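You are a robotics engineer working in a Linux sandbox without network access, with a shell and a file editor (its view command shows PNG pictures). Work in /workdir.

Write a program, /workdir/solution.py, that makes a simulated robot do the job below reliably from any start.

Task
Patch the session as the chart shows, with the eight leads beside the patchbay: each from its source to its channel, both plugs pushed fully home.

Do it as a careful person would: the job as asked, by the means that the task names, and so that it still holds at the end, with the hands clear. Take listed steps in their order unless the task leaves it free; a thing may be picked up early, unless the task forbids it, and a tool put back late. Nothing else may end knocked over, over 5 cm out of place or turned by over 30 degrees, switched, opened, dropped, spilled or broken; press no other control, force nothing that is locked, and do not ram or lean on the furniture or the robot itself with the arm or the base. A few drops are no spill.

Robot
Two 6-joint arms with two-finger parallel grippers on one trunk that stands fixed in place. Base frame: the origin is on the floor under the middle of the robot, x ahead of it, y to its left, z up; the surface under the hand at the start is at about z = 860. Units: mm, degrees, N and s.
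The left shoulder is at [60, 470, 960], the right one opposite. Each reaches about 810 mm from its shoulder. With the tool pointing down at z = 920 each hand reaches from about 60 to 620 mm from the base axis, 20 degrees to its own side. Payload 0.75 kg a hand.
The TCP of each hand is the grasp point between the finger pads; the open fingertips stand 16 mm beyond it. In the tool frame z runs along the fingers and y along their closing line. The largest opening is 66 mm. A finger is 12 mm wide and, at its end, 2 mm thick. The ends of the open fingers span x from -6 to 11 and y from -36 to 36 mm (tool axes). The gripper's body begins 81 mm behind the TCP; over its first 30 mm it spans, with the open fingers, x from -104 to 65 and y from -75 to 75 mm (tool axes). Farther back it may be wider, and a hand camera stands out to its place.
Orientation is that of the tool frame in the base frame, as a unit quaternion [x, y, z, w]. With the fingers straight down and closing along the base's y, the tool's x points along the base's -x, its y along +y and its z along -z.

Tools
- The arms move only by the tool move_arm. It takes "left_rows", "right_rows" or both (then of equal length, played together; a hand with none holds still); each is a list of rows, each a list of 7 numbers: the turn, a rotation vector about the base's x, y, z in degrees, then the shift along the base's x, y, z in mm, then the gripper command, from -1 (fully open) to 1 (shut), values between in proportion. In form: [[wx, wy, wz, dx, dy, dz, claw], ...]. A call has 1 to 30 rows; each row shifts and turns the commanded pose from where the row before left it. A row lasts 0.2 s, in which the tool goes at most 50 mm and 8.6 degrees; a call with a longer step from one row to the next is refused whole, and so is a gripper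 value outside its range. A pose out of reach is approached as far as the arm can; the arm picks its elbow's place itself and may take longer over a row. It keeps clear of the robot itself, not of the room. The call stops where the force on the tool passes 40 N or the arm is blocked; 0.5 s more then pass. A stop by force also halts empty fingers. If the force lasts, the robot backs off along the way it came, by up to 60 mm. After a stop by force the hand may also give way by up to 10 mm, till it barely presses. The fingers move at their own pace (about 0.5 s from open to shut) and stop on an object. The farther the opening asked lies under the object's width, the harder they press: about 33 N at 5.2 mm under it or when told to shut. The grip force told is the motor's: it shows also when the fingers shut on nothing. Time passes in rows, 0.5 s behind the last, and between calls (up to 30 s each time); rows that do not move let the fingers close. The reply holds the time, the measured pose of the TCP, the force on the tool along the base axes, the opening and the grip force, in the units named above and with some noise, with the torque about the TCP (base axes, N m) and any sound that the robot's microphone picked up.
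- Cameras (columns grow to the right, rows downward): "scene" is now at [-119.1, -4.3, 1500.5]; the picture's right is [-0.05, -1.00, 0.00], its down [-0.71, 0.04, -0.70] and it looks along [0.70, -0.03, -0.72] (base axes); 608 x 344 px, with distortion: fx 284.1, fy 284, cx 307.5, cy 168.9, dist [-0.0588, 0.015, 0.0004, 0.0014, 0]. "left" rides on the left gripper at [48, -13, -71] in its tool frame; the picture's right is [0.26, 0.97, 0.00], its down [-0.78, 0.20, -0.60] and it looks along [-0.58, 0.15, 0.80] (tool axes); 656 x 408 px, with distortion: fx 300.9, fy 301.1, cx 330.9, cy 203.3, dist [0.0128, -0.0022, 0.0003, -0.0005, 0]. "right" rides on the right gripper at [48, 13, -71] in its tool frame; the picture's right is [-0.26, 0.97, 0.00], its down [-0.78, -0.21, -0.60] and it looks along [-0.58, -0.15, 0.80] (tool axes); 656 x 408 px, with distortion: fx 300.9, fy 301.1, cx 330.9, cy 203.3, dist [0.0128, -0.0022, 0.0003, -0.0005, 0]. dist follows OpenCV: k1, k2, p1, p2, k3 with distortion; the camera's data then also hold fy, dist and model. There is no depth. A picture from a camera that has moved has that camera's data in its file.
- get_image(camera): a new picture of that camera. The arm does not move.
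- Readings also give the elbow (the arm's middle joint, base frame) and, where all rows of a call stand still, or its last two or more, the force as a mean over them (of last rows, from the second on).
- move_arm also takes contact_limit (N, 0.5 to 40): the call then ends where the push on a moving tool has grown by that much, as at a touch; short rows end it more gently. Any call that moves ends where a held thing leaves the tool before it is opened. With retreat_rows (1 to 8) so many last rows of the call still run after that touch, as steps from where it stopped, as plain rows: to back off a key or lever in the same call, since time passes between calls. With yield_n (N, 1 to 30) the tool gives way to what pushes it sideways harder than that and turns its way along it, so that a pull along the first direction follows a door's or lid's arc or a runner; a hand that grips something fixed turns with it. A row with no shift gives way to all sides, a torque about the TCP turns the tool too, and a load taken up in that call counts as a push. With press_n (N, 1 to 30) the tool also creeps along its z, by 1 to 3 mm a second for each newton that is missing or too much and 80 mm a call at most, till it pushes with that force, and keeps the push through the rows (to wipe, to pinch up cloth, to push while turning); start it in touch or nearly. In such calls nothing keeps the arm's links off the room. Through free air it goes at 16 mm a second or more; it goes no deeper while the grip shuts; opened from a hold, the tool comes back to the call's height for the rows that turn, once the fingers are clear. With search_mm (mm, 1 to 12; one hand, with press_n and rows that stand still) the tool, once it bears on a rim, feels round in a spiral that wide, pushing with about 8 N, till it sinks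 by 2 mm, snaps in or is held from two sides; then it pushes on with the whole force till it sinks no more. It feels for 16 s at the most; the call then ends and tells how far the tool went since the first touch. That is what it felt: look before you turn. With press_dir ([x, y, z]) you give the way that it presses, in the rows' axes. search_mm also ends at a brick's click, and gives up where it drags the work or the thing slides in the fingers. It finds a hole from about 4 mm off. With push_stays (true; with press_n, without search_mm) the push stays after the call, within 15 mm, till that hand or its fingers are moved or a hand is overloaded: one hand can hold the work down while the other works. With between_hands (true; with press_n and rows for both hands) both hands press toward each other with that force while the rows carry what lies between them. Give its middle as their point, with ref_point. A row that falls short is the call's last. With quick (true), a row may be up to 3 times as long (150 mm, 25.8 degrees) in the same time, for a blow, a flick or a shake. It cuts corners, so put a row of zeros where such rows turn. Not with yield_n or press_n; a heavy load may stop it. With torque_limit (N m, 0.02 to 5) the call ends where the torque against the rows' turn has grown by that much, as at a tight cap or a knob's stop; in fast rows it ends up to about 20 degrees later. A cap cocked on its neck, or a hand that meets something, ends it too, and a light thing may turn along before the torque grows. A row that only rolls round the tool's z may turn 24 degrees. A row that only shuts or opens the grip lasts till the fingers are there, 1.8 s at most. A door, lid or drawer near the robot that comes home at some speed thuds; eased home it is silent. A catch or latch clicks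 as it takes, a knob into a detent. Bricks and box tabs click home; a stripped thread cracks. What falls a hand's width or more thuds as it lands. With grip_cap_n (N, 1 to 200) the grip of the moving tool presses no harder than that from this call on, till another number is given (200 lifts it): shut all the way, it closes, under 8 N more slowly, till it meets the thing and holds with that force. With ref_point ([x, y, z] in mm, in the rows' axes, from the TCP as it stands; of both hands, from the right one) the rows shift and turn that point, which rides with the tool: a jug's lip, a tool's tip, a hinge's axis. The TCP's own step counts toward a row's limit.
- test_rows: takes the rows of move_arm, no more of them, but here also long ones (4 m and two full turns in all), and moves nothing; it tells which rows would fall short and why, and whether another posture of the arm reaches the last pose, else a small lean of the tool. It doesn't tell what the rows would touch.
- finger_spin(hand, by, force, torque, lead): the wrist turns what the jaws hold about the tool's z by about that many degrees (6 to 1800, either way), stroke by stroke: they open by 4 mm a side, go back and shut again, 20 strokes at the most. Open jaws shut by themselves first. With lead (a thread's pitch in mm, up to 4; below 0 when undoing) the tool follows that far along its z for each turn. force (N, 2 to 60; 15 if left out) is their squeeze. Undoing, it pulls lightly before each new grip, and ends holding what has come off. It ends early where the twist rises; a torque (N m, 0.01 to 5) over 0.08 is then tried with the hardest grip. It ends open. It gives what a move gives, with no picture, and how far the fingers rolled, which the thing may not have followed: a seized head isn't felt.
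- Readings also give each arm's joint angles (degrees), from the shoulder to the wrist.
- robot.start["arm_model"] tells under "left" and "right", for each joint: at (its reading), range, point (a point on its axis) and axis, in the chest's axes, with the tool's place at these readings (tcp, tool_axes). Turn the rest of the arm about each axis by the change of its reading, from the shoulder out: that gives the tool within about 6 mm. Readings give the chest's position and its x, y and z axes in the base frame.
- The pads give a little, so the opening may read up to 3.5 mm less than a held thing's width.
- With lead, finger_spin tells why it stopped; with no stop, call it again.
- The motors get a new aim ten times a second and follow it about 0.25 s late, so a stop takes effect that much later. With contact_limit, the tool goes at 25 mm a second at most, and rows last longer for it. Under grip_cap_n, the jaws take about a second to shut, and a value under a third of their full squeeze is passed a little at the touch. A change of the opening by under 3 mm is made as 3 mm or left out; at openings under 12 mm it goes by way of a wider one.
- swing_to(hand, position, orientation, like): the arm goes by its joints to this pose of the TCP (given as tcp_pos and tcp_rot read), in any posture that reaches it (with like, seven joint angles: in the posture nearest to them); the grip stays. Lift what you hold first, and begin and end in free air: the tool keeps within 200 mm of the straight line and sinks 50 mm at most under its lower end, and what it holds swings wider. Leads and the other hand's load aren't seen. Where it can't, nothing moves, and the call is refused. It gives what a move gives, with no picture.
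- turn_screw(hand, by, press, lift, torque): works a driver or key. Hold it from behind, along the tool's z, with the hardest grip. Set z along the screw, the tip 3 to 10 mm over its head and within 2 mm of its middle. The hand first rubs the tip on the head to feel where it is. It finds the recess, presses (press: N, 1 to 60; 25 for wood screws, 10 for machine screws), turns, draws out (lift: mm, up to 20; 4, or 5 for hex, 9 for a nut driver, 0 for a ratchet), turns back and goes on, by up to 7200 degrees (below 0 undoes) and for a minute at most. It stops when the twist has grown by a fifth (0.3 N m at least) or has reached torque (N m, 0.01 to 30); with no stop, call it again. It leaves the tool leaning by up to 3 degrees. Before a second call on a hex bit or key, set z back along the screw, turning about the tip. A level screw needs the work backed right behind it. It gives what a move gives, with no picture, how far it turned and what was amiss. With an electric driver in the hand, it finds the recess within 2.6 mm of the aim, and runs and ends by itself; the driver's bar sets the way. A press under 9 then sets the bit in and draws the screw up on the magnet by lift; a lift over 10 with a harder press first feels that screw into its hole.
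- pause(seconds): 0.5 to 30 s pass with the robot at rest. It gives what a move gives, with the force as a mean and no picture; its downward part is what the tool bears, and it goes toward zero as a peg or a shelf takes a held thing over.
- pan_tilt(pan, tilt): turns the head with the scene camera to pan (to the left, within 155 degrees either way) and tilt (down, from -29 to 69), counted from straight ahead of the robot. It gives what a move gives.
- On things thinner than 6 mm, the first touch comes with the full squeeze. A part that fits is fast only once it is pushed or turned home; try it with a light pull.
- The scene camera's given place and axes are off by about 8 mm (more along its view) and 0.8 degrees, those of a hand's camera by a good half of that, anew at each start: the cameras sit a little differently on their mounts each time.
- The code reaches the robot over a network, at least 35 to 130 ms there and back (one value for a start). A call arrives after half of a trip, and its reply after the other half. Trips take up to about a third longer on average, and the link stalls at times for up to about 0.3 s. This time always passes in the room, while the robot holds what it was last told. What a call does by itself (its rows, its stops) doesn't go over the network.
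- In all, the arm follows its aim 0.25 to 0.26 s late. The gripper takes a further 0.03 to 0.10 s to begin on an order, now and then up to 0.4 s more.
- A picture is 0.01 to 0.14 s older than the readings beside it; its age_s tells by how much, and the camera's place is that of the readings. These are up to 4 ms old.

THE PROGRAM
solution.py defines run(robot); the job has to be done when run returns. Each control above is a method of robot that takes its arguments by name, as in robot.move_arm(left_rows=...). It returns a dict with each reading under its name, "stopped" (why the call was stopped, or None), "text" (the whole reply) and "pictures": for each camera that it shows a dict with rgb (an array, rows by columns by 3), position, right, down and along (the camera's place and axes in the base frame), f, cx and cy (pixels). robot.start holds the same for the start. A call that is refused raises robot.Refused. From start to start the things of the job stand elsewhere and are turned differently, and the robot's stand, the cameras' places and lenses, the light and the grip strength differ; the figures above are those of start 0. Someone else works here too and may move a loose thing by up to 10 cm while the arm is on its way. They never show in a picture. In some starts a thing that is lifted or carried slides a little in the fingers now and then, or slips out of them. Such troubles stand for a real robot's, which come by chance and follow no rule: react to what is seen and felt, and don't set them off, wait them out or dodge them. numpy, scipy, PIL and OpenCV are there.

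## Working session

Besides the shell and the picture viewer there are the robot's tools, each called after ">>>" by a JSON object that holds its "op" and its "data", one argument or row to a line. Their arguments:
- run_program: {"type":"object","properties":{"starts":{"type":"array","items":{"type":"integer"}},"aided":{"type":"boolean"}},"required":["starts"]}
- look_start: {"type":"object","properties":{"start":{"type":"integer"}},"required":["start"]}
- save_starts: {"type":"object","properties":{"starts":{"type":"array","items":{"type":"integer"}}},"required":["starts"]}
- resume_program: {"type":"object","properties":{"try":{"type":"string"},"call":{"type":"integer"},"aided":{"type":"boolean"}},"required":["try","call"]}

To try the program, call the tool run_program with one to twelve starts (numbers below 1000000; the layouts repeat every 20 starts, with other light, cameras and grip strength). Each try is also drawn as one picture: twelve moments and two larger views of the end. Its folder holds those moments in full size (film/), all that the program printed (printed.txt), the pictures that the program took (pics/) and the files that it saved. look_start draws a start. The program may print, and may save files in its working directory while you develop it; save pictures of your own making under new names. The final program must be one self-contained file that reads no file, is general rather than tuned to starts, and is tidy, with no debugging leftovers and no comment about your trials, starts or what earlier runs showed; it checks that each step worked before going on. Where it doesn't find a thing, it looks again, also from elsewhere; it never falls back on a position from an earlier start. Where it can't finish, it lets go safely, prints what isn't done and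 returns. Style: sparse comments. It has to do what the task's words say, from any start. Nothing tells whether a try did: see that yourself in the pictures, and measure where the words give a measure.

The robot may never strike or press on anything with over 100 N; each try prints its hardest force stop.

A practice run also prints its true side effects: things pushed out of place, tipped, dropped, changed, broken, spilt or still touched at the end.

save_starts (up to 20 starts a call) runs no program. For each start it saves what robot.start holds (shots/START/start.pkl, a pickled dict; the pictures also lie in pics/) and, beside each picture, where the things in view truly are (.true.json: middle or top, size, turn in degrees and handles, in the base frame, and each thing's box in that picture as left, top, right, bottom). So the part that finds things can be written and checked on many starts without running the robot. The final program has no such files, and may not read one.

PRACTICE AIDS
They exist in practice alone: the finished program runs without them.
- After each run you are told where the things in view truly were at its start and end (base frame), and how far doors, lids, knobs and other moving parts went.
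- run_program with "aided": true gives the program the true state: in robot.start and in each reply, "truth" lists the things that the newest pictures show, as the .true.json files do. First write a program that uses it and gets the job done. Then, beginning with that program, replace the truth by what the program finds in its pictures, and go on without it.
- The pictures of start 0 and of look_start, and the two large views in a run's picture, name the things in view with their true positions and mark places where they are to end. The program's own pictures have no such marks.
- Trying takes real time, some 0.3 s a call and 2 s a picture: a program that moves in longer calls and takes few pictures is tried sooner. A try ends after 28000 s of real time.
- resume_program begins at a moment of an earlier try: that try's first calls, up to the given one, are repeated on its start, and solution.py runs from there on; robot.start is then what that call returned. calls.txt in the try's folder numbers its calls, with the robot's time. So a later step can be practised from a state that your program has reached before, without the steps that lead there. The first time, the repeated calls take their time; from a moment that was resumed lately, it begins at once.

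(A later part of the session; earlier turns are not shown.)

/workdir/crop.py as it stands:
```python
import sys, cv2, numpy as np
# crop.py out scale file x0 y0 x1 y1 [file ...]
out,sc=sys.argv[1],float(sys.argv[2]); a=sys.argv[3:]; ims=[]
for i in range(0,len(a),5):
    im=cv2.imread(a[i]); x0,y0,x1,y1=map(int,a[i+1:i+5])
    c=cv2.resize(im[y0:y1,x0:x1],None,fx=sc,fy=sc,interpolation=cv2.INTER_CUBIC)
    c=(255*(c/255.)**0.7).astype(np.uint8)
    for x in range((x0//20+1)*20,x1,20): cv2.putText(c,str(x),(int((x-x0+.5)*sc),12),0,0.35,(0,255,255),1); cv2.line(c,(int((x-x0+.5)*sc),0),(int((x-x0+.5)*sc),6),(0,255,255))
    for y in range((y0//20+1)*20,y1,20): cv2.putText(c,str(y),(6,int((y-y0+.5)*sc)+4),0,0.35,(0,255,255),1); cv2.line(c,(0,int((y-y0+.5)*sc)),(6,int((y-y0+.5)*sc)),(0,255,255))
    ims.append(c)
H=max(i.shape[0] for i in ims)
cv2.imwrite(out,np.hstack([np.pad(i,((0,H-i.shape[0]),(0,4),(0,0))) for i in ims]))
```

View /workdir/v/a.png

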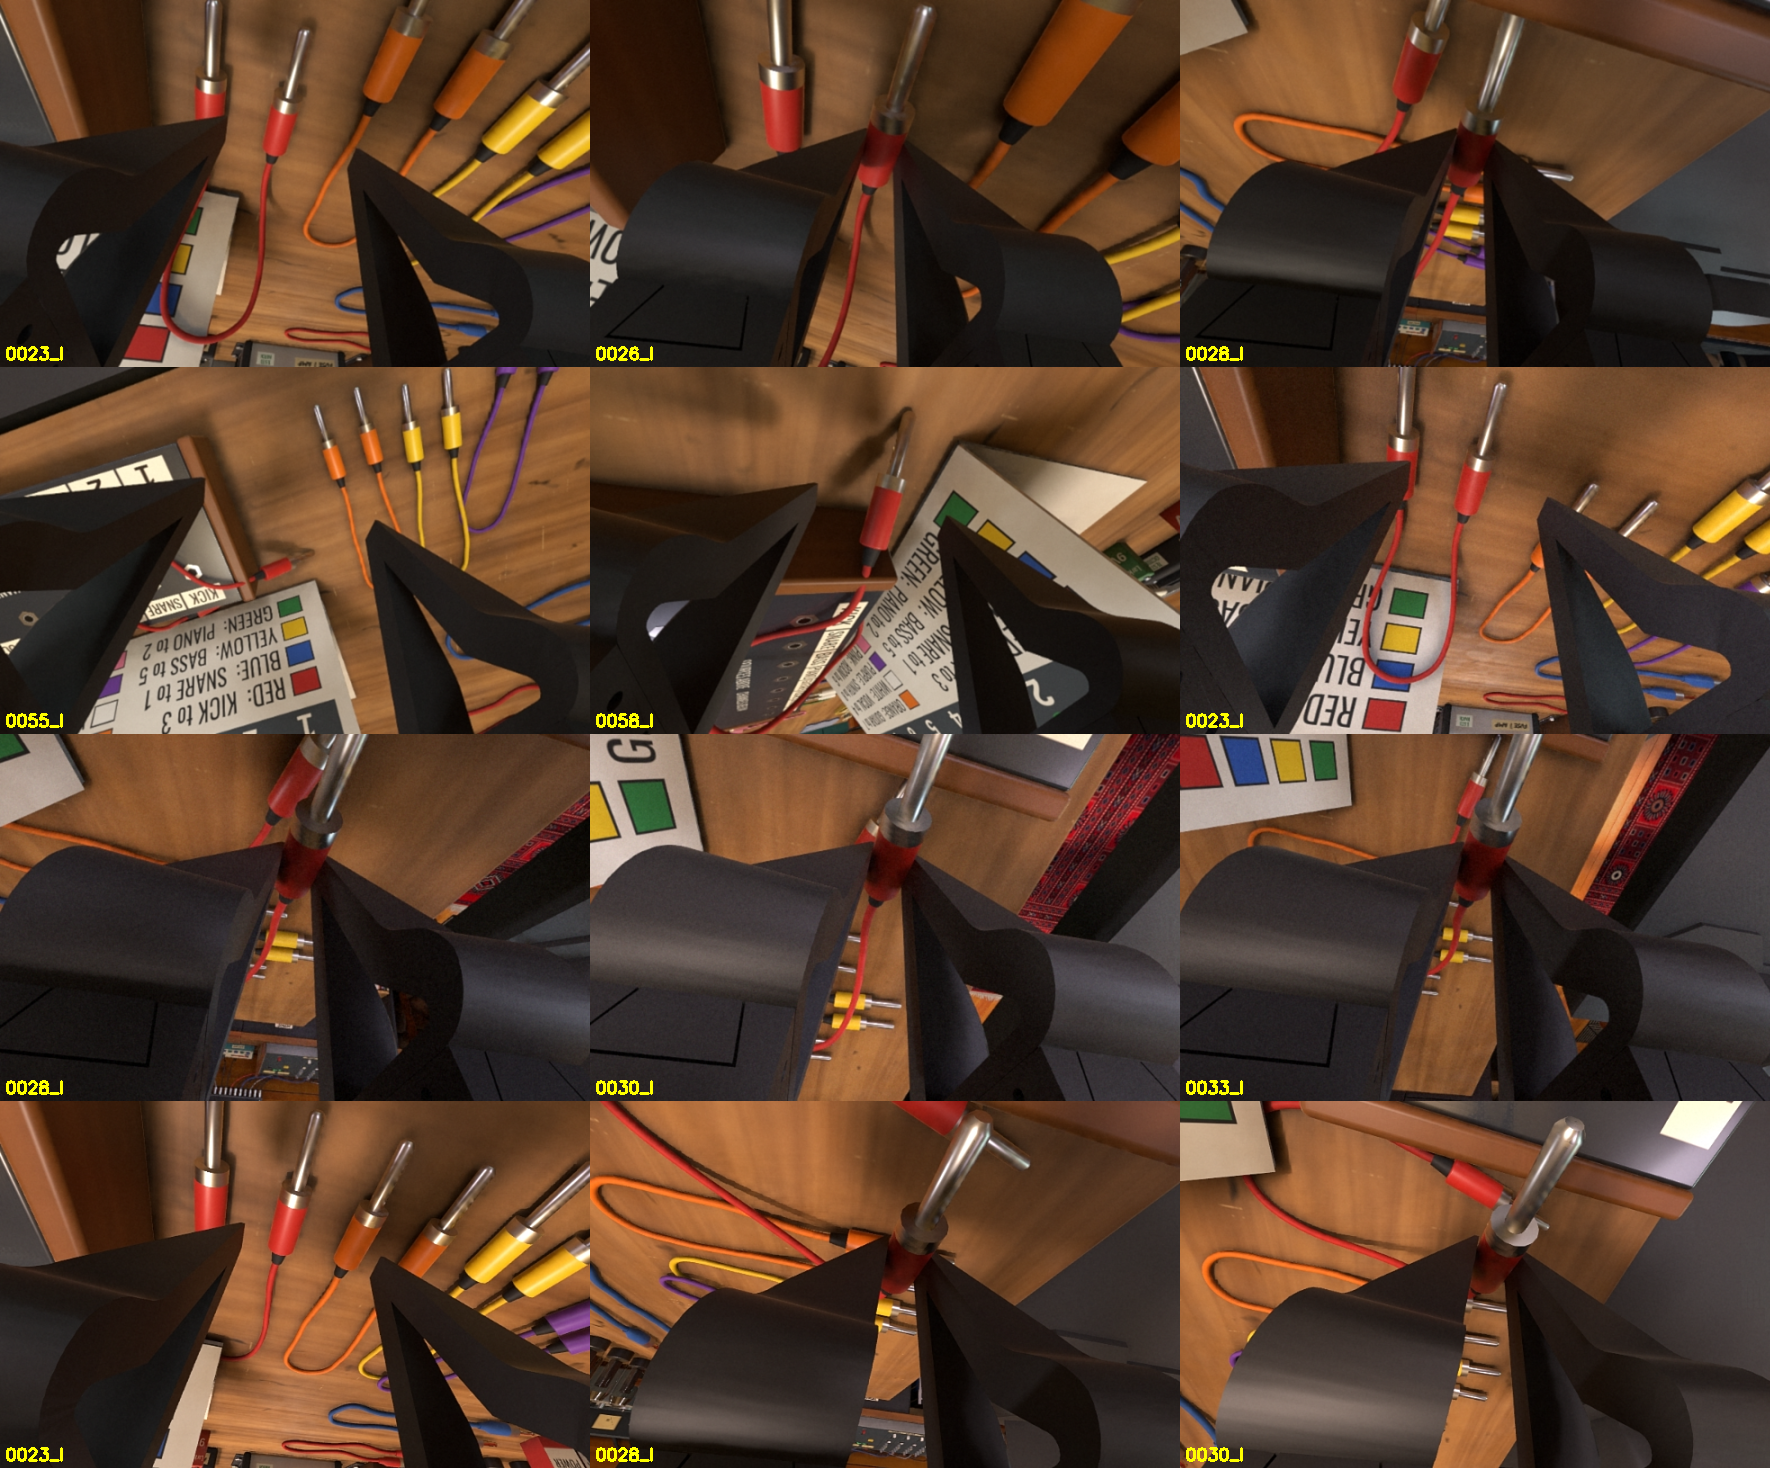

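```bash
cd /workdir && python3 crop.py v/a.png 3 runs/011_start0/im/0033_l.png 290 20 400 290 runs/011_start0/im/0037_l.png 290 10 400 280 runs/011_start0/im/0070_l.png 290 10 400 280 runs/011_start1/im/0037_l.png 270 20 380 290 runs/011_start1/im/0026_l.png 280 0 400 270
```

```text
(no output)
```

View /workdir/v/a.png

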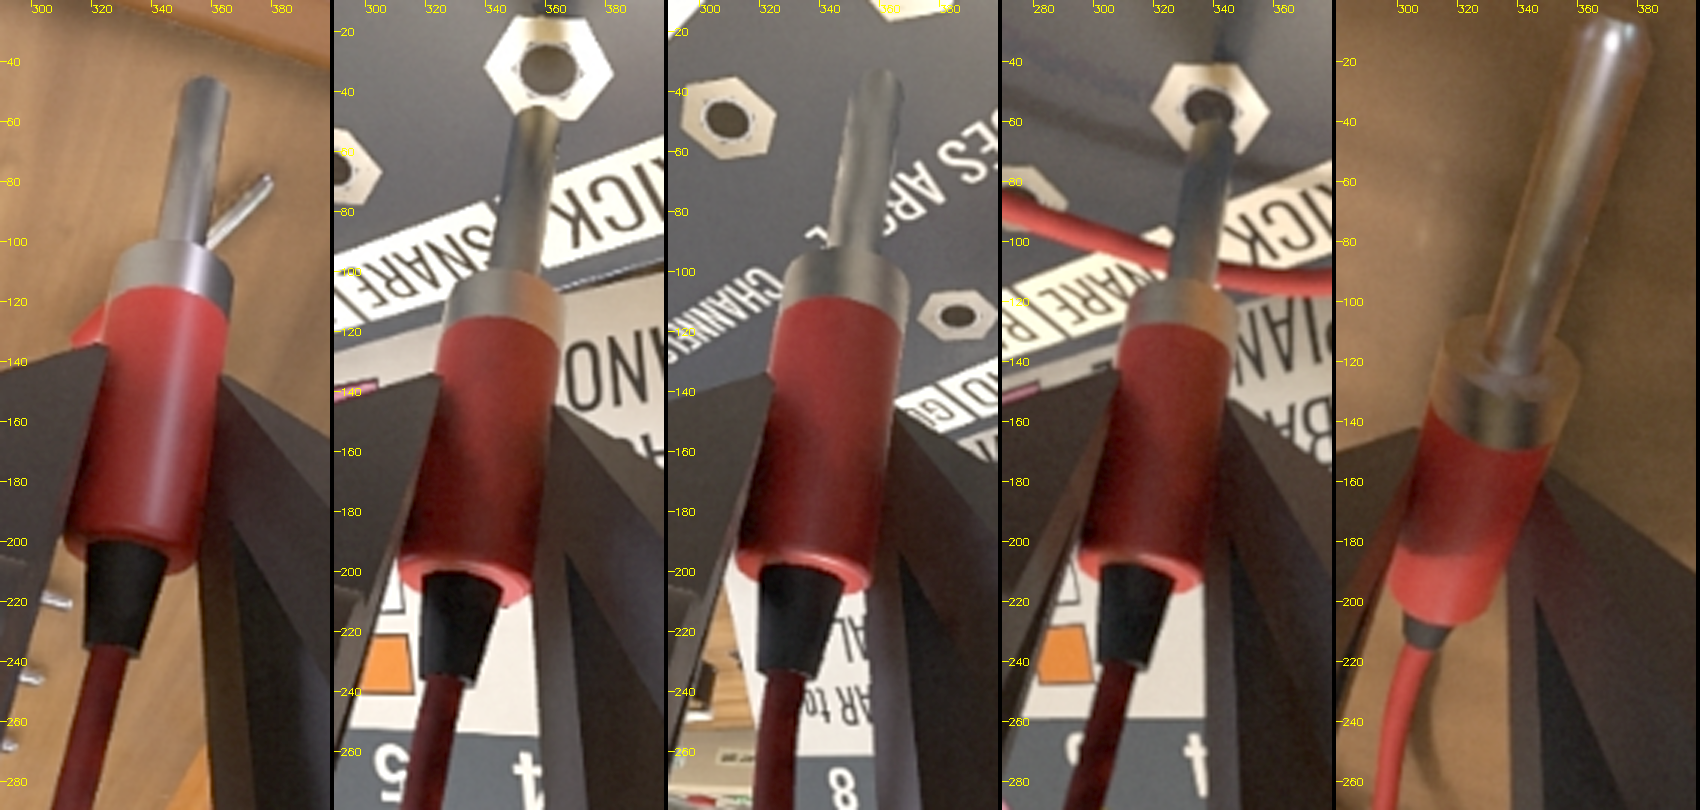

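```bash
cd /workdir && ls -la . src runs | head -100 && wc -l src/*.py && cat src/p0_head.py src/p1_bay.py
```

```text
.:
total 12284
drwxr-xr-x  8 agent agent     4096 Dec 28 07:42 .
drwxr-xr-x 22 root  root      4096 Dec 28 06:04 ..
-rw-r--r--  1 agent agent 12386846 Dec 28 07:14 col.pkl
-rw-r--r--  1 agent agent      834 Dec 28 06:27 crop.py
-rw-r--r--  1 agent agent     4345 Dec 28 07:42 d_tail.py
-rw-r--r--  1 agent agent     1251 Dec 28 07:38 dev.py
-rw-r--r--  1 agent agent      551 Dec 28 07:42 e.py
-rw-r--r--  1 agent agent     3110 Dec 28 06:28 geo.py
-rw-r--r--  1 agent agent     2107 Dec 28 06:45 kin.py
-rw-r--r--  1 agent agent      752 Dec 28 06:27 mg.py
-rw-r--r--  1 agent agent      430 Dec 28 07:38 mk.py
-rw-r--r--  1 agent agent      634 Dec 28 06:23 mont.py
drwxr-xr-x  2 agent agent     4096 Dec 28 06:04 pics
-rw-r--r--  1 agent agent    14475 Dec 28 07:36 reg.pkl
drwxr-xr-x 33 agent agent     4096 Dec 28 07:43 runs
drwxr-xr-x 22 agent agent     4096 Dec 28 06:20 shots
-rw-r--r--  1 agent agent    44218 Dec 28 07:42 solution.py
drwxr-xr-x  2 agent agent     4096 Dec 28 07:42 src
drwxr-xr-x  3 agent agent     4096 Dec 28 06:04 start0
-rw-r--r--  1 agent agent     1322 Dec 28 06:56 t1.py
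-rw-r--r--  1 agent agent     1396 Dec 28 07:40 t10.py
-rw-r--r--  1 agent agent      641 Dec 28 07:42 t11.py
-rw-r--r--  1 agent agent     2122 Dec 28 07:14 t2.py
-rw-r--r--  1 agent agent      973 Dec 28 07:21 t3.py
-rw-r--r--  1 agent agent      552 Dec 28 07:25 t4.py
-rw-r--r--  1 agent agent     1768 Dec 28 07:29 t5.py
-rw-r--r--  1 agent agent      807 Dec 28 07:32 t6.py
-rw-r--r--  1 agent agent      862 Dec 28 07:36 t7.py
-rw-r--r--  1 agent agent      935 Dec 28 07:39 t8.py
-rw-r--r--  1 agent agent      502 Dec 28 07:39 t9.py
-rw-r--r--  1 agent agent      533 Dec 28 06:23 tr.py
drwxr-xr-x  2 agent agent     4096 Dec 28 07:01 v
-rw-r--r--  1 agent agent     3482 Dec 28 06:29 xlib.py

runs:
total 132
drwxr-xr-x 33 agent agent 4096 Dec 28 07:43 .
drwxr-xr-x  8 agent agent 4096 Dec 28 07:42 ..
drwxr-xr-x  3 agent agent 4096 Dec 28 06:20 002_start1
drwxr-xr-x  4 agent agent 4096 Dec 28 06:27 003_start0
drwxr-xr-x  5 agent agent 4096 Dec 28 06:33 004_start0
drwxr-xr-x  5 agent agent 4096 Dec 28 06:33 004_start20
drwxr-xr-x  5 agent agent 4096 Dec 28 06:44 005_start0
drwxr-xr-x  5 agent agent 4096 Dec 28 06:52 006_start0
drwxr-xr-x  5 agent agent 4096 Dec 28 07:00 007_start1
drwxr-xr-x  5 agent agent 4096 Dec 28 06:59 007_start14
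drwxr-xr-x  5 agent agent 4096 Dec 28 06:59 007_start16
drwxr-xr-x  5 agent agent 4096 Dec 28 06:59 007_start17
drwxr-xr-x  5 agent agent 4096 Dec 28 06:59 007_start18
drwxr-xr-x  5 agent agent 4096 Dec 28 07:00 007_start19
drwxr-xr-x  5 agent agent 4096 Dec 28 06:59 007_start3
drwxr-xr-x  5 agent agent 4096 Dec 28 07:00 007_start4
drwxr-xr-x  5 agent agent 4096 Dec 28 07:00 007_start6
drwxr-xr-x  5 agent agent 4096 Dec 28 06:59 007_start7
drwxr-xr-x  5 agent agent 4096 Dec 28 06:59 007_start8
drwxr-xr-x  5 agent agent 4096 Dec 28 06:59 007_start9
drwxr-xr-x  5 agent agent 4096 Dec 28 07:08 008_start0
drwxr-xr-x  5 agent agent 4096 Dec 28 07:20 009_start0
drwxr-xr-x  5 agent agent 4096 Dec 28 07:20 009_start1
drwxr-xr-x  5 agent agent 4096 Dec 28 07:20 009_start3
drwxr-xr-x  5 agent agent 4096 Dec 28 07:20 009_start8
drwxr-xr-x  5 agent agent 4096 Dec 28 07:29 010_start0
drwxr-xr-x  5 agent agent 4096 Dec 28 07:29 010_start1
drwxr-xr-x  5 agent agent 4096 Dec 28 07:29 010_start12
drwxr-xr-x  5 agent agent 4096 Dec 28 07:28 010_start17
drwxr-xr-x  5 agent agent 4096 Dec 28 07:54 011_start0
drwxr-xr-x  5 agent agent 4096 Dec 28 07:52 011_start1
drwxr-xr-x  5 agent agent 4096 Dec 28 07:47 011_start12
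drwxr-xr-x  5 agent agent 4096 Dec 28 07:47 011_start3

src:
total 56
drwxr-xr-x 2 agent agent  4096 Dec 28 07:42 .
drwxr-xr-x 8 agent agent  4096 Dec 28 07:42 ..
-rw-r--r-- 1 agent agent  3770 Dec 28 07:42 p0_head.py
-rw-r--r-- 1 agent agent  5663 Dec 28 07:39 p1_bay.py
-rw-r--r-- 1 agent agent  2937 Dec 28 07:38 p2_kin.py
-rw-r--r-- 1 agent agent  8971 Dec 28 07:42 p3_see.py
-rw-r--r-- 1 agent agent  7908 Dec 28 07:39 p4_hand.py
-rw-r--r-- 1 agent agent 10071 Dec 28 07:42 p5_job.py
  100 src/p0_head.py
  118 src/p1_bay.py
   58 src/p2_kin.py
  159 src/p3_see.py
  158 src/p4_hand.py
  190 src/p5_job.py
  783 total
"""Patches eight leads into a desk patchbay as its chart shows."""
from collections import namedtuple
from itertools import product

import cv2
import numpy as np
from scipy.optimize import least_squares
from scipy.spatial.transform import Rotation

UP = np.array([0.0, 0.0, 1.0])


def unit(v):
    return np.asarray(v, float) / np.linalg.norm(v)


def turn(vector):
    return Rotation.from_rotvec(vector).as_matrix()


def turn_of(matrix):
    return Rotation.from_matrix(matrix).as_rotvec()


def about_z(degrees):
    return turn(UP * np.radians(degrees))


def heading(v):
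    return float(np.degrees(np.arctan2(v[1], v[0])))


def wrap(degrees):
    return (degrees + 180.0) % 360.0 - 180.0


class View:
    """A picture with the place and axes of its camera in some frame."""

    def __init__(self, picture, place=None, axes=None):
        self.picture = picture
        self.rgb = picture["rgb"]
        self.place = np.array(picture["position"] if place is None else place, float)
        given = np.array([picture["right"], picture["down"], picture["along"]], float).T
        self.axes = Rotation.from_matrix(given).as_matrix() if axes is None else axes
        self.focal = np.array([picture["f"], picture.get("fy", picture["f"])])
        self.centre = np.array([picture["cx"], picture["cy"]])
        self.dist = np.array(picture.get("dist", np.zeros(5)), float)

    def at(self, place, axes):
        return View(self.picture, place, axes)

    def within(self, origin, axes):
        return self.at(axes.T @ (self.place - origin), axes.T @ self.axes)

    def project(self, points):
        q = (np.asarray(points, float) - self.place) @ self.axes
        depth = np.maximum(q[..., 2], 1.0)
        x, y = q[..., 0] / depth, q[..., 1] / depth
        r2 = np.minimum(x * x + y * y, 3.0)
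        k1, k2, p1, p2, k3 = self.dist
        gain = 1 + r2 * (k1 + r2 * (k2 + r2 * k3))
        u = x * gain + 2 * p1 * x * y + p2 * (r2 + 2 * x * x)
        v = y * gain + 2 * p2 * x * y + p1 * (r2 + 2 * y * y)
        return np.stack([u, v], -1) * self.focal + self.centre

    def ray(self, pixel):
        matrix = np.array([[self.focal[0], 0, self.centre[0]], [0, self.focal[1], self.centre[1]], [0, 0, 1]])
        x, y = cv2.undistortPoints(np.array(pixel, float).reshape(1, 1, 2), matrix, self.dist).ravel()
        return unit(self.axes @ [x, y, 1.0])

    def shows(self, pixels, margin=1):
        rows, columns = self.rgb.shape[:2]
        return np.all((pixels >= margin) & (pixels <= np.array([columns, rows]) - 1 - margin), -1)

    def sample(self, image, points):
        """Values of the image at a 2-D array of points, and which of them are in view."""
        pixels = self.project(points).astype(np.float32)
        values = cv2.remap(image, pixels[..., 0], pixels[..., 1], cv2.INTER_LINEAR, borderMode=cv2.BORDER_REPLICATE)
        return values, self.shows(pixels)

    def grey(self):
        return self.rgb.astype(np.float32).mean(2)


def grid(origin, first, second, half_first, half_second, step):
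    a = np.arange(-round(half_first / step), round(half_first / step) + 1) * step
    b = np.arange(-round(half_second / step), round(half_second / step) + 1) * step
    return np.asarray(origin, float) + a[:, None, None] * np.asarray(first) + b[None, :, None] * np.asarray(second)


def peak(score):
    """Row and column of the highest value, to a fraction of a cell."""
    i, j = np.unravel_index(np.argmax(score), score.shape)
    place = [float(i), float(j)]
    for axis, (line, k) in enumerate(((score[:, j], i), (score[i], j))):
        if 0 < k < len(line) - 1:
            place[axis] += 0.5 * (line[k - 1] - line[k + 1]) / min(line[k - 1] - 2 * line[k] + line[k + 1], -1e-6)
    return np.array(place), float(score[i, j])


# The patchbay, in its own frame: origin amid the jacks on the panel, x to the back, y to the left.
PITCH, ROW, BAY_HALF, BAY_HEIGHT = 38.0, 30.0, np.array([70.0, 175.0]), 50.0
LABEL_ROWS, LABEL_HALF, NUT_TOP = ((45.85, 63.15), (-64.55, -44.75)), 18.0, 0.3
EX, EY = np.array([1.0, 0.0, 0.0]), np.array([0.0, 1.0, 0.0])


def jack(row, number):
    return np.array([ROW if row == "source" else -ROW, (4.5 - number) * PITCH, NUT_TOP])


def panel_drawing(points, soft):
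    """Brightness of the panel at these points, with edges blurred over `soft` mm."""
    x, y = points[..., 0], points[..., 1]

    def inside(depth):
        return np.clip(0.5 + depth / soft, 0, 1)

    across = (y + 4 * PITCH) % PITCH - PITCH / 2
    in_row = inside(4 * PITCH - np.abs(y))
    label = sum(inside(x - low) * inside(high - x) for low, high in LABEL_ROWS) * inside(LABEL_HALF - np.abs(across))
    along = np.abs(x) - ROW
    hexagon = np.maximum(np.abs(across), 0.5 * np.abs(across) + 0.866 * np.abs(along))
    nut = inside(7.0 - hexagon) * inside(np.hypot(along, across) - 3.8)
    return ((label + 0.6 * nut) * in_row).astype(np.float32)


def panel_marks():
    """Points of the panel that can be matched, each with the half size of its patch."""
    marks = [(jack(row, n), 9.5, 9.5) for row in ("source", "channel") for n in range(1, 9)]
    for low, high in LABEL_ROWS:
        for k in range(-4, 5):
            marks += [(np.array([x, k * PITCH, 0.0]), 4.0, 5.0) for x in (low, high)]
    return marks


def find_bay(view, height):
    """Origin and heading of the patchbay in a distant view, with the quality of the match."""
    step, best = 3.0, (None, 0.0, -1.0)
    drawing = panel_drawing(grid([0, 0, 0], EX, EY, 69, 165, step), 6.0)
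    middle = np.array([380.0, 0.0, height])
    for yaw in range(-20, 21, 2):
        axes = about_z(yaw)
        image, _ = view.sample(view.rgb.min(2).astype(np.float32), grid(middle, axes[:, 0], axes[:, 1], 300, 540, step))
        score = cv2.matchTemplate(image, drawing, cv2.TM_CCOEFF_NORMED)
        place, quality = peak(score)
        if quality > best[2]:
            offset = (place - (np.array(score.shape) - 1) / 2) * step
            best = (middle + axes[:, :2] @ offset, float(yaw), quality)
    return best


def match_marks(view, grey, reach, step):
    """Correlation map of each mark that the view shows, over shifts of up to `reach` mm."""
    maps = []
    for point, half_x, half_y in panel_marks():
        sight = point - view.place
        distance = np.linalg.norm(sight)
        corners = point + np.array([[a * half_x, b * half_y, 0] for a in (-1, 1) for b in (-1, 1)])
        if not view.shows(view.project(corners)).all() or -sight[2] < 0.25 * distance:
            continue
        soft = max(2 * step, 2.0 * distance / view.focal[0])
        patch = panel_drawing(grid(point, EX, EY, half_x, half_y, step), soft)
        cells = (np.array(patch.shape) - 1) // 2 + round(reach / step)
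        image, _ = view.sample(grey, grid(point, EX, EY, cells[0] * step, cells[1] * step, step))
        contrast = cv2.matchTemplate(image, patch - patch.mean(), cv2.TM_CCORR) / (patch.var() * patch.size)
        maps.append((point, cv2.matchTemplate(image, patch, cv2.TM_CCOEFF_NORMED) * np.clip(contrast / 25, 0, 1)))
    return maps


def nudged(view, nudge):
    return view.at(view.place + nudge[:3], turn(nudge[3:]) @ view.axes)


def register(view, doubt, nudge, reach):
    """Fits the nudge that puts the panel's marks on a view. Returns it, its covariance, marks found and missed."""
    grey, weight = view.grey(), np.linalg.cholesky(np.linalg.inv(doubt)).T
    maps = match_marks(nudged(view, nudge), grey, reach, 1.0)
    if len(maps) < 3:
        return None
    votes = sum(cv2.dilate(np.clip(score, 0, 1) ** 3, np.ones((3, 3))) for _, score in maps)
    nudge = nudge - np.r_[peak(cv2.GaussianBlur(votes, (0, 0), 1.5))[0] - round(reach), 0, 0, 0, 0]
    for span, step in ((min(reach, 7.0), 0.5), (3.0, 0.5), (1.5, 0.25)):
        moved, points, pixels = nudged(view, nudge), [], []
        maps = match_marks(moved, grey, span, step)
        for point, score in maps:
            place, quality = peak(score)
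            offset = place * step - span
            if quality > 0.68 and np.abs(offset).max() < span - step:
                points.append(point)
                pixels.append(moved.project(point + np.r_[offset, 0]))
        if len(points) < 3:
            return None

        def errors(x):
            miss = (nudged(view, x).project(points) - pixels) / 0.8
            size = np.linalg.norm(miss, axis=1, keepdims=True) + 1e-9
            return np.r_[(miss * np.sqrt(4 * np.log1p(size ** 2 / 4)) / size).ravel(), weight @ x]

        fit = least_squares(errors, nudge, x_scale=np.sqrt(np.diag(doubt)), max_nfev=30)
        nudge = fit.x
    found = int((np.linalg.norm(nudged(view, nudge).project(points) - pixels, axis=1) < 2.0).sum())
    if found < 3 or np.sum((weight @ nudge) ** 2) > 16 + 2 * found:
        return None
    return nudge, np.linalg.inv(fit.jac.T @ fit.jac), found, len(maps) - found


def register_anew(view, doubt):
    """Like register, where the view may be off by more than one jack."""
    def best(fits):
        return max(filter(None, fits), key=lambda fit: fit[2] - 0.5 * fit[3], default=None)

    fit = None
    for nudge in [np.zeros(6), *np.random.default_rng(0).multivariate_normal(np.zeros(6), 1.5 * doubt, 80)]:
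        fit = best([fit, register(view, doubt, nudge, 16.0)])
        if fit and fit[2] >= 25:
            return best(register(view, doubt, fit[0] + np.r_[EY * PITCH * k, 0, 0, 0], 7.0) for k in (0, -1, 1))
    return None
```

```bash
cd /workdir && cat src/p2_kin.py src/p3_see.py
```

```text
JOINTS = [0, 1, 3, 4, 5, 6]


class Chain:
    """Kinematics of one arm, in the base frame."""

    def __init__(self, model, chest, chest_axes):
        frame = np.array(chest_axes, float).T
        self.zero = np.radians(np.array(model["at"])[JOINTS])
        self.limits = np.radians(np.array(model["range"])[JOINTS])
        self.points = np.array(model["point"])[JOINTS] @ frame.T + chest
        self.axes = [unit(frame @ axis) for axis in np.array(model["axis"])[JOINTS]]
        self.tcp = frame @ model["tcp"] + chest
        self.tool = Rotation.from_matrix(frame @ np.array(model["tool_axes"]).T).as_matrix()
        shoulder, elbow, _, wrist = self.points[1:5]
        self.wrist = self.tool.T @ (wrist - self.tcp)
        self.span = np.linalg.norm(elbow - shoulder) + np.linalg.norm(wrist - elbow) - 8

    def forward(self, joints):
        """Place and axes of the tool, and the Jacobian."""
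        spin, shift, points, axes = np.eye(3), np.zeros(3), [], []
        for point, axis, angle in zip(self.points, self.axes, joints - self.zero):
            points.append(spin @ point + shift)
            axes.append(spin @ axis)
            step = cv2.Rodrigues(axis * angle)[0]
            shift = shift + spin @ (point - step @ point)
            spin = spin @ step
        place = spin @ self.tcp + shift
        return place, spin @ self.tool, np.vstack([np.cross(axes, place - np.array(points)).T, np.array(axes).T])

    def solve(self, place, axes, joints):
        """Joint angles for a pose, found from the given ones on, and how far they fall short in mm."""
        scale = np.array([1, 1, 1, 200, 200, 200])
        for _ in range(40):
            now, now_axes, jacobian = self.forward(joints)
            miss = np.r_[place - now, turn_of(axes @ now_axes.T)] * scale
            if np.linalg.norm(miss) < 0.01:
                break
            jacobian = jacobian * scale[:, None]
            step = np.linalg.solve(jacobian.T @ jacobian + 25 * np.eye(6), jacobian.T @ miss)
            joints = joints + step * min(1, 0.4 / np.abs(step).max())
        return joints, float(np.linalg.norm(miss))

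    def reach(self, place, axes, seed=None):
        """Joint angles for a pose, well within their ranges and with the wrist bent down, or None."""
        arm = place + axes @ self.wrist - self.points[1]
        if np.linalg.norm(arm) > self.span:
            return None
        if seed is None:
            waist = self.axes[0][2] * np.radians(heading(arm))
            seed = np.array([waist, 0.2, 1.3, 0.0, 1.3, 0.0])
            seed[5] = turn_of(axes @ self.forward(seed)[1].T) @ self.forward(seed)[2][3:, 5]
        joints, miss = self.solve(place, axes, seed)
        joints = np.radians(wrap(np.degrees(joints)))
        inside = np.all(np.abs(joints - self.limits.mean(1)) < np.diff(self.limits).ravel() / 2 - 0.07)
        return joints if miss < 0.5 and inside and abs(joints[3]) < 1.5 else None


def mount_shift(views, gap):
    """How far the camera truly sits from its given place, from views of the open fingers in the tool's frame."""
    view, pixels = views[0], []
    image = np.log(np.max([v.rgb.max(2) for v in views], 0).astype(np.float32) + 20)
    corners = np.array([[11.0, -gap / 2, 16.0], [11.0, gap / 2, 16.0]])
    cells = np.stack(np.meshgrid(np.arange(-18, 19), np.arange(-18, 19)), -1)
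    for corner, side in zip(corners, (-1, 1)):
        at, *rays = view.project(corner + np.array([[0, 0, 0], [-11, 0, 0], [19, side * 16, -61]]))
        wedge = np.ones(cells.shape[:2], np.float32)
        for edge, other in (rays, rays[::-1]):
            normal = unit([at[1] - edge[1], edge[0] - at[0]])
            wedge *= np.clip(0.5 + cells @ normal * np.sign(normal @ (other - at)) / 2, 0, 1)
        u, v = np.round(at).astype(int)
        place, match = peak(cv2.matchTemplate(image[v - 78:v + 79, u - 78:u + 79], -wedge, cv2.TM_CCOEFF_NORMED))
        if match < 0.75:
            return None
        pixels.append(np.array([u, v]) + place[::-1] - 60)
    fit = least_squares(lambda shift: (view.project(corners - shift) - pixels).ravel(), np.zeros(3))
    return fit.x if np.linalg.norm(fit.fun) < 6 and np.linalg.norm(fit.x) < 25 else None


# Log ratios red/green and blue/green of each lead's colour, less those of white under the room's light.
WHITE = np.array([0.1, -0.1], np.float32)
TINTS = {"red": (1.0, -0.12), "orange": (0.59, -0.88), "yellow": (0.16, -1.15), "green": (-0.62, -0.47),
         "blue": (-0.35, 0.58), "purple": (0.41, 0.7), "pink": (0.52, 0.16), "white": (0.0, 0.0)}
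# A plug, measured from the middle of its coloured body toward its tip.
TIP, COLLAR, BODY, BOOT = 50.0, 20.0, 14.0, -22.0
SHAFT_RADIUS, COLLAR_RADIUS, RADIUS, BOOT_RADII = 3.2, 6.7, 7.0, (4.2, 3.0)
Plug = namedtuple("Plug", "middle axis quality", defaults=[1.0])


def log_colours(view):
    return np.log(cv2.GaussianBlur(view.rgb, (0, 0), 0.7).astype(np.float32) + 8)


def likeness(view, colour):
    """How much each pixel looks like this lead, from 0 to 1."""
    logs, tint = log_colours(view), np.array(TINTS[colour], np.float32)
    chroma = logs[..., [0, 2]] - logs[..., [1]] - WHITE
    if colour == "white":
        return np.exp(-(chroma ** 2).sum(2) / 0.06) * np.clip((logs.mean(2) - 4.2) / 0.5, 0, 1)
    strength = np.clip(chroma @ tint / (tint @ tint), 0.85, 1.2 if colour == "pink" else 1.8)
    miss = ((chroma - strength[..., None] * tint) ** 2).sum(2)
    return np.exp(-miss / (0.075 * strength ** 2)) * np.clip((logs.max(2) - 3.4) / 0.5, 0, 1)


def on_plug(eye, middle, axis, spots):
    """Points for one or many plugs, from spots given along the axis, across the sight and toward the eye."""
    side = np.cross(axis, middle - eye)
    side /= np.linalg.norm(side, axis=-1, keepdims=True)
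    return middle[..., None, :] + np.asarray(spots, float) @ np.stack([axis, side, np.cross(axis, side)], -2)


def plug_scores(view, like, colour, middles, axes):
    """How well a plug of the colour fits each of these poses, up to 1."""
    def mean(image, alongs, acrosses, radius):
        spots = [(s, a, np.sqrt(max(radius ** 2 - a * a, 0))) for s in alongs for a in acrosses]
        values, seen = view.sample(image, on_plug(view.place, middles, axes, spots))
        return (values * seen).mean(1)

    light = log_colours(view).max(2)
    length = np.linspace(-11.5, 11.5, 6)
    body = mean(like, length, (-4.5, 0, 4.5), RADIUS)
    beside = mean(like, length, (-9.5, 9.5), 0)
    metal = mean(like, (16.5,), (-3, 3), COLLAR_RADIUS) + mean(like, (28, 36), (0,), 3)
    ends = mean(like, (-19,), (-1, 1), 3.5) + (0.3 if colour == "white" else 1.0) * metal
    boot = mean(light, (-18, -20.5), (0,), 3.5)
    darker = np.minimum(mean(light, length, (0,), RADIUS), mean(light, (16.5,), (-4, -2, 0, 2, 4), COLLAR_RADIUS)) - boot
    return body * (0.6 + 0.4 * np.clip(darker / 0.7, -1, 1)) - 0.5 * beside - 0.2 * ends


def plug_edges(from_behind, held):
    """Spots on a plug's outline and rings, and for each the way across its edge."""
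    def sides(alongs, radii):
        return [((s, k * r, 0), (0, k, 0)) for s, r in zip(alongs, np.broadcast_to(radii, len(alongs))) for k in (-1, 1)]

    def ring(along, radius, count):
        return [((along, radius * np.sin(a), radius * np.cos(a)), (1, 0, 0)) for a in np.linspace(-0.8, 0.8, count)]

    edges = sides(np.linspace(COLLAR + 7, TIP - 4, 9), SHAFT_RADIUS) + sides((15, 16.5, 18), COLLAR_RADIUS)
    edges += sides(np.linspace(-12, 12, 0 if held else 9), RADIUS)
    edges += sides((-17, -19, -21), np.interp((17, 19, 21), (BODY, -BOOT), BOOT_RADII))
    edges += ring(BODY, RADIUS, 7) + ring(COLLAR, COLLAR_RADIUS, 5) + ring(TIP, 1.5, 3) + ring(BOOT, BOOT_RADII[1], 3)
    edges += ring(-BODY, BOOT_RADII[0] if from_behind else RADIUS, 5)
    return (np.array(part, float) for part in zip(*edges))


def fit_plug(view, middle, axis, bounds, held=False):
    """Middle and axis of a plug fitted to the picture's edges, and the share of edges found."""
    logs = log_colours(view)
    spots, across = plug_edges(unit(middle - view.place) @ axis > 0.15, held)
    scale = view.focal[0] / np.linalg.norm(middle - view.place)

    def outline(x, offset=0.0):
        return view.project(on_plug(view.place, x[:3], unit(x[3:]), spots + across * offset))

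    x = np.r_[middle, axis * 40]
    for span in (2.5, 1.6, 1.0, 0.7):
        pixels = outline(x)
        normals = outline(x, 1.0) - pixels
        normals /= np.linalg.norm(normals, axis=1, keepdims=True)
        reach = max(span * scale, 1.5)
        steps = np.arange(-round(4 * reach) - 3, round(4 * reach) + 4) / 4
        lines = (pixels[:, None] + normals[:, None] * steps[:, None]).astype(np.float32)
        values = cv2.remap(logs, lines[..., 0], lines[..., 1], cv2.INTER_CUBIC, borderMode=cv2.BORDER_REPLICATE)
        change = values[:, 6:] - values[:, :-6]
        slope = np.linalg.norm(change - 0.4 * change.mean(2, keepdims=True), axis=2)
        best = np.argmax(slope * np.exp(-(steps[3:-3] / reach) ** 2), 1)
        weight = np.clip(slope[np.arange(len(best)), best] / 0.15, 0, 1) ** 2 * view.shows(pixels, 3)
        found = pixels + normals * steps[3:-3][best, None]

        def errors(x):
            miss = ((outline(x) - found) * normals).sum(1) / 0.6
            miss = np.sign(miss) * np.sqrt(weight * 2 * np.log1p(miss ** 2 / 2))
            return np.r_[miss, np.linalg.norm(x[3:]) - 40, bounds(x[:3], unit(x[3:]))]

        x = least_squares(errors, x, max_nfev=12).x
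    near = np.abs(((outline(x) - found) * normals).sum(1)) < max(0.35 * scale, 0.8)
    return x[:3], unit(x[3:]), float((weight * near).mean())


def floor_at(points):
    return np.where(np.all(np.abs(np.asarray(points)[..., :2]) <= BAY_HALF, -1), 0.0, -BAY_HEIGHT)


def lying_plugs(view, colour, around=(0, 0), half=(200, 620)):
    """The plugs of a colour that a view shows lying on the desk or the panel, best first."""
    like, plugs = likeness(view, colour), []
    points = grid([around[0], around[1], 0], EX, EY, *half, 1.5)
    points[..., 2] = floor_at(points) + RADIUS
    flat, seen = view.sample(like, points)
    solid = cv2.GaussianBlur(cv2.erode(flat * seen, np.ones((5, 5))), (0, 0), 3)
    spots = np.argwhere((solid == cv2.dilate(solid, np.ones((9, 9)))) & (solid > 0.15))
    yaws = np.radians(np.arange(0, 360, 8))
    for i, j in sorted(spots, key=lambda spot: -solid[tuple(spot)])[:24]:
        middles = np.repeat(grid(points[i, j], EX, EY, 6, 6, 1.5).reshape(-1, 3), len(yaws), 0)
        axes = np.resize(np.c_[np.cos(yaws), np.sin(yaws), 0 * yaws], middles.shape)
        scores = plug_scores(view, like, colour, middles, axes)
        best = np.argmax(scores)
        if scores[best] < 0.3 or any(np.linalg.norm(middles[best] - other.middle) < 10 for other in plugs):
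            continue
        middle, axis, edges = fit_plug(view, middles[best], axes[best],
                                       lambda m, a: [(m[2] - points[i, j, 2]) / 3, a[2] / 0.05])
        plugs.append(Plug(middle, axis, edges * plug_scores(view, like, colour, middle[None], axis[None])[0]))
    return sorted(plugs, key=lambda plug: -plug.quality)


def held_plug(view, colour, expected):
    """The plug between the fingers, from a view in the tool's frame."""
    like = likeness(view, colour)
    angles, along, across = (part.ravel() for part in np.meshgrid(
        np.radians(np.arange(0, 115, 2.5)), np.arange(-12, 13, 1.5), np.arange(-8, 9, 1.5)))
    axes = np.c_[np.sin(angles), 0 * angles, np.cos(angles)]
    middles = expected.middle * [1, 0, 1] + axes * along[:, None] + np.cross(EY, axes) * across[:, None]
    best = np.argmax(plug_scores(view, like, colour, middles, axes))
    middle, axis, edges = fit_plug(view, middles[best], axes[best], lambda m, a: [m[1] / 1.0, a[1] / 0.03], held=True)
    return Plug(middle, axis, edges * plug_scores(view, like, colour, middle[None], axis[None])[0])
```

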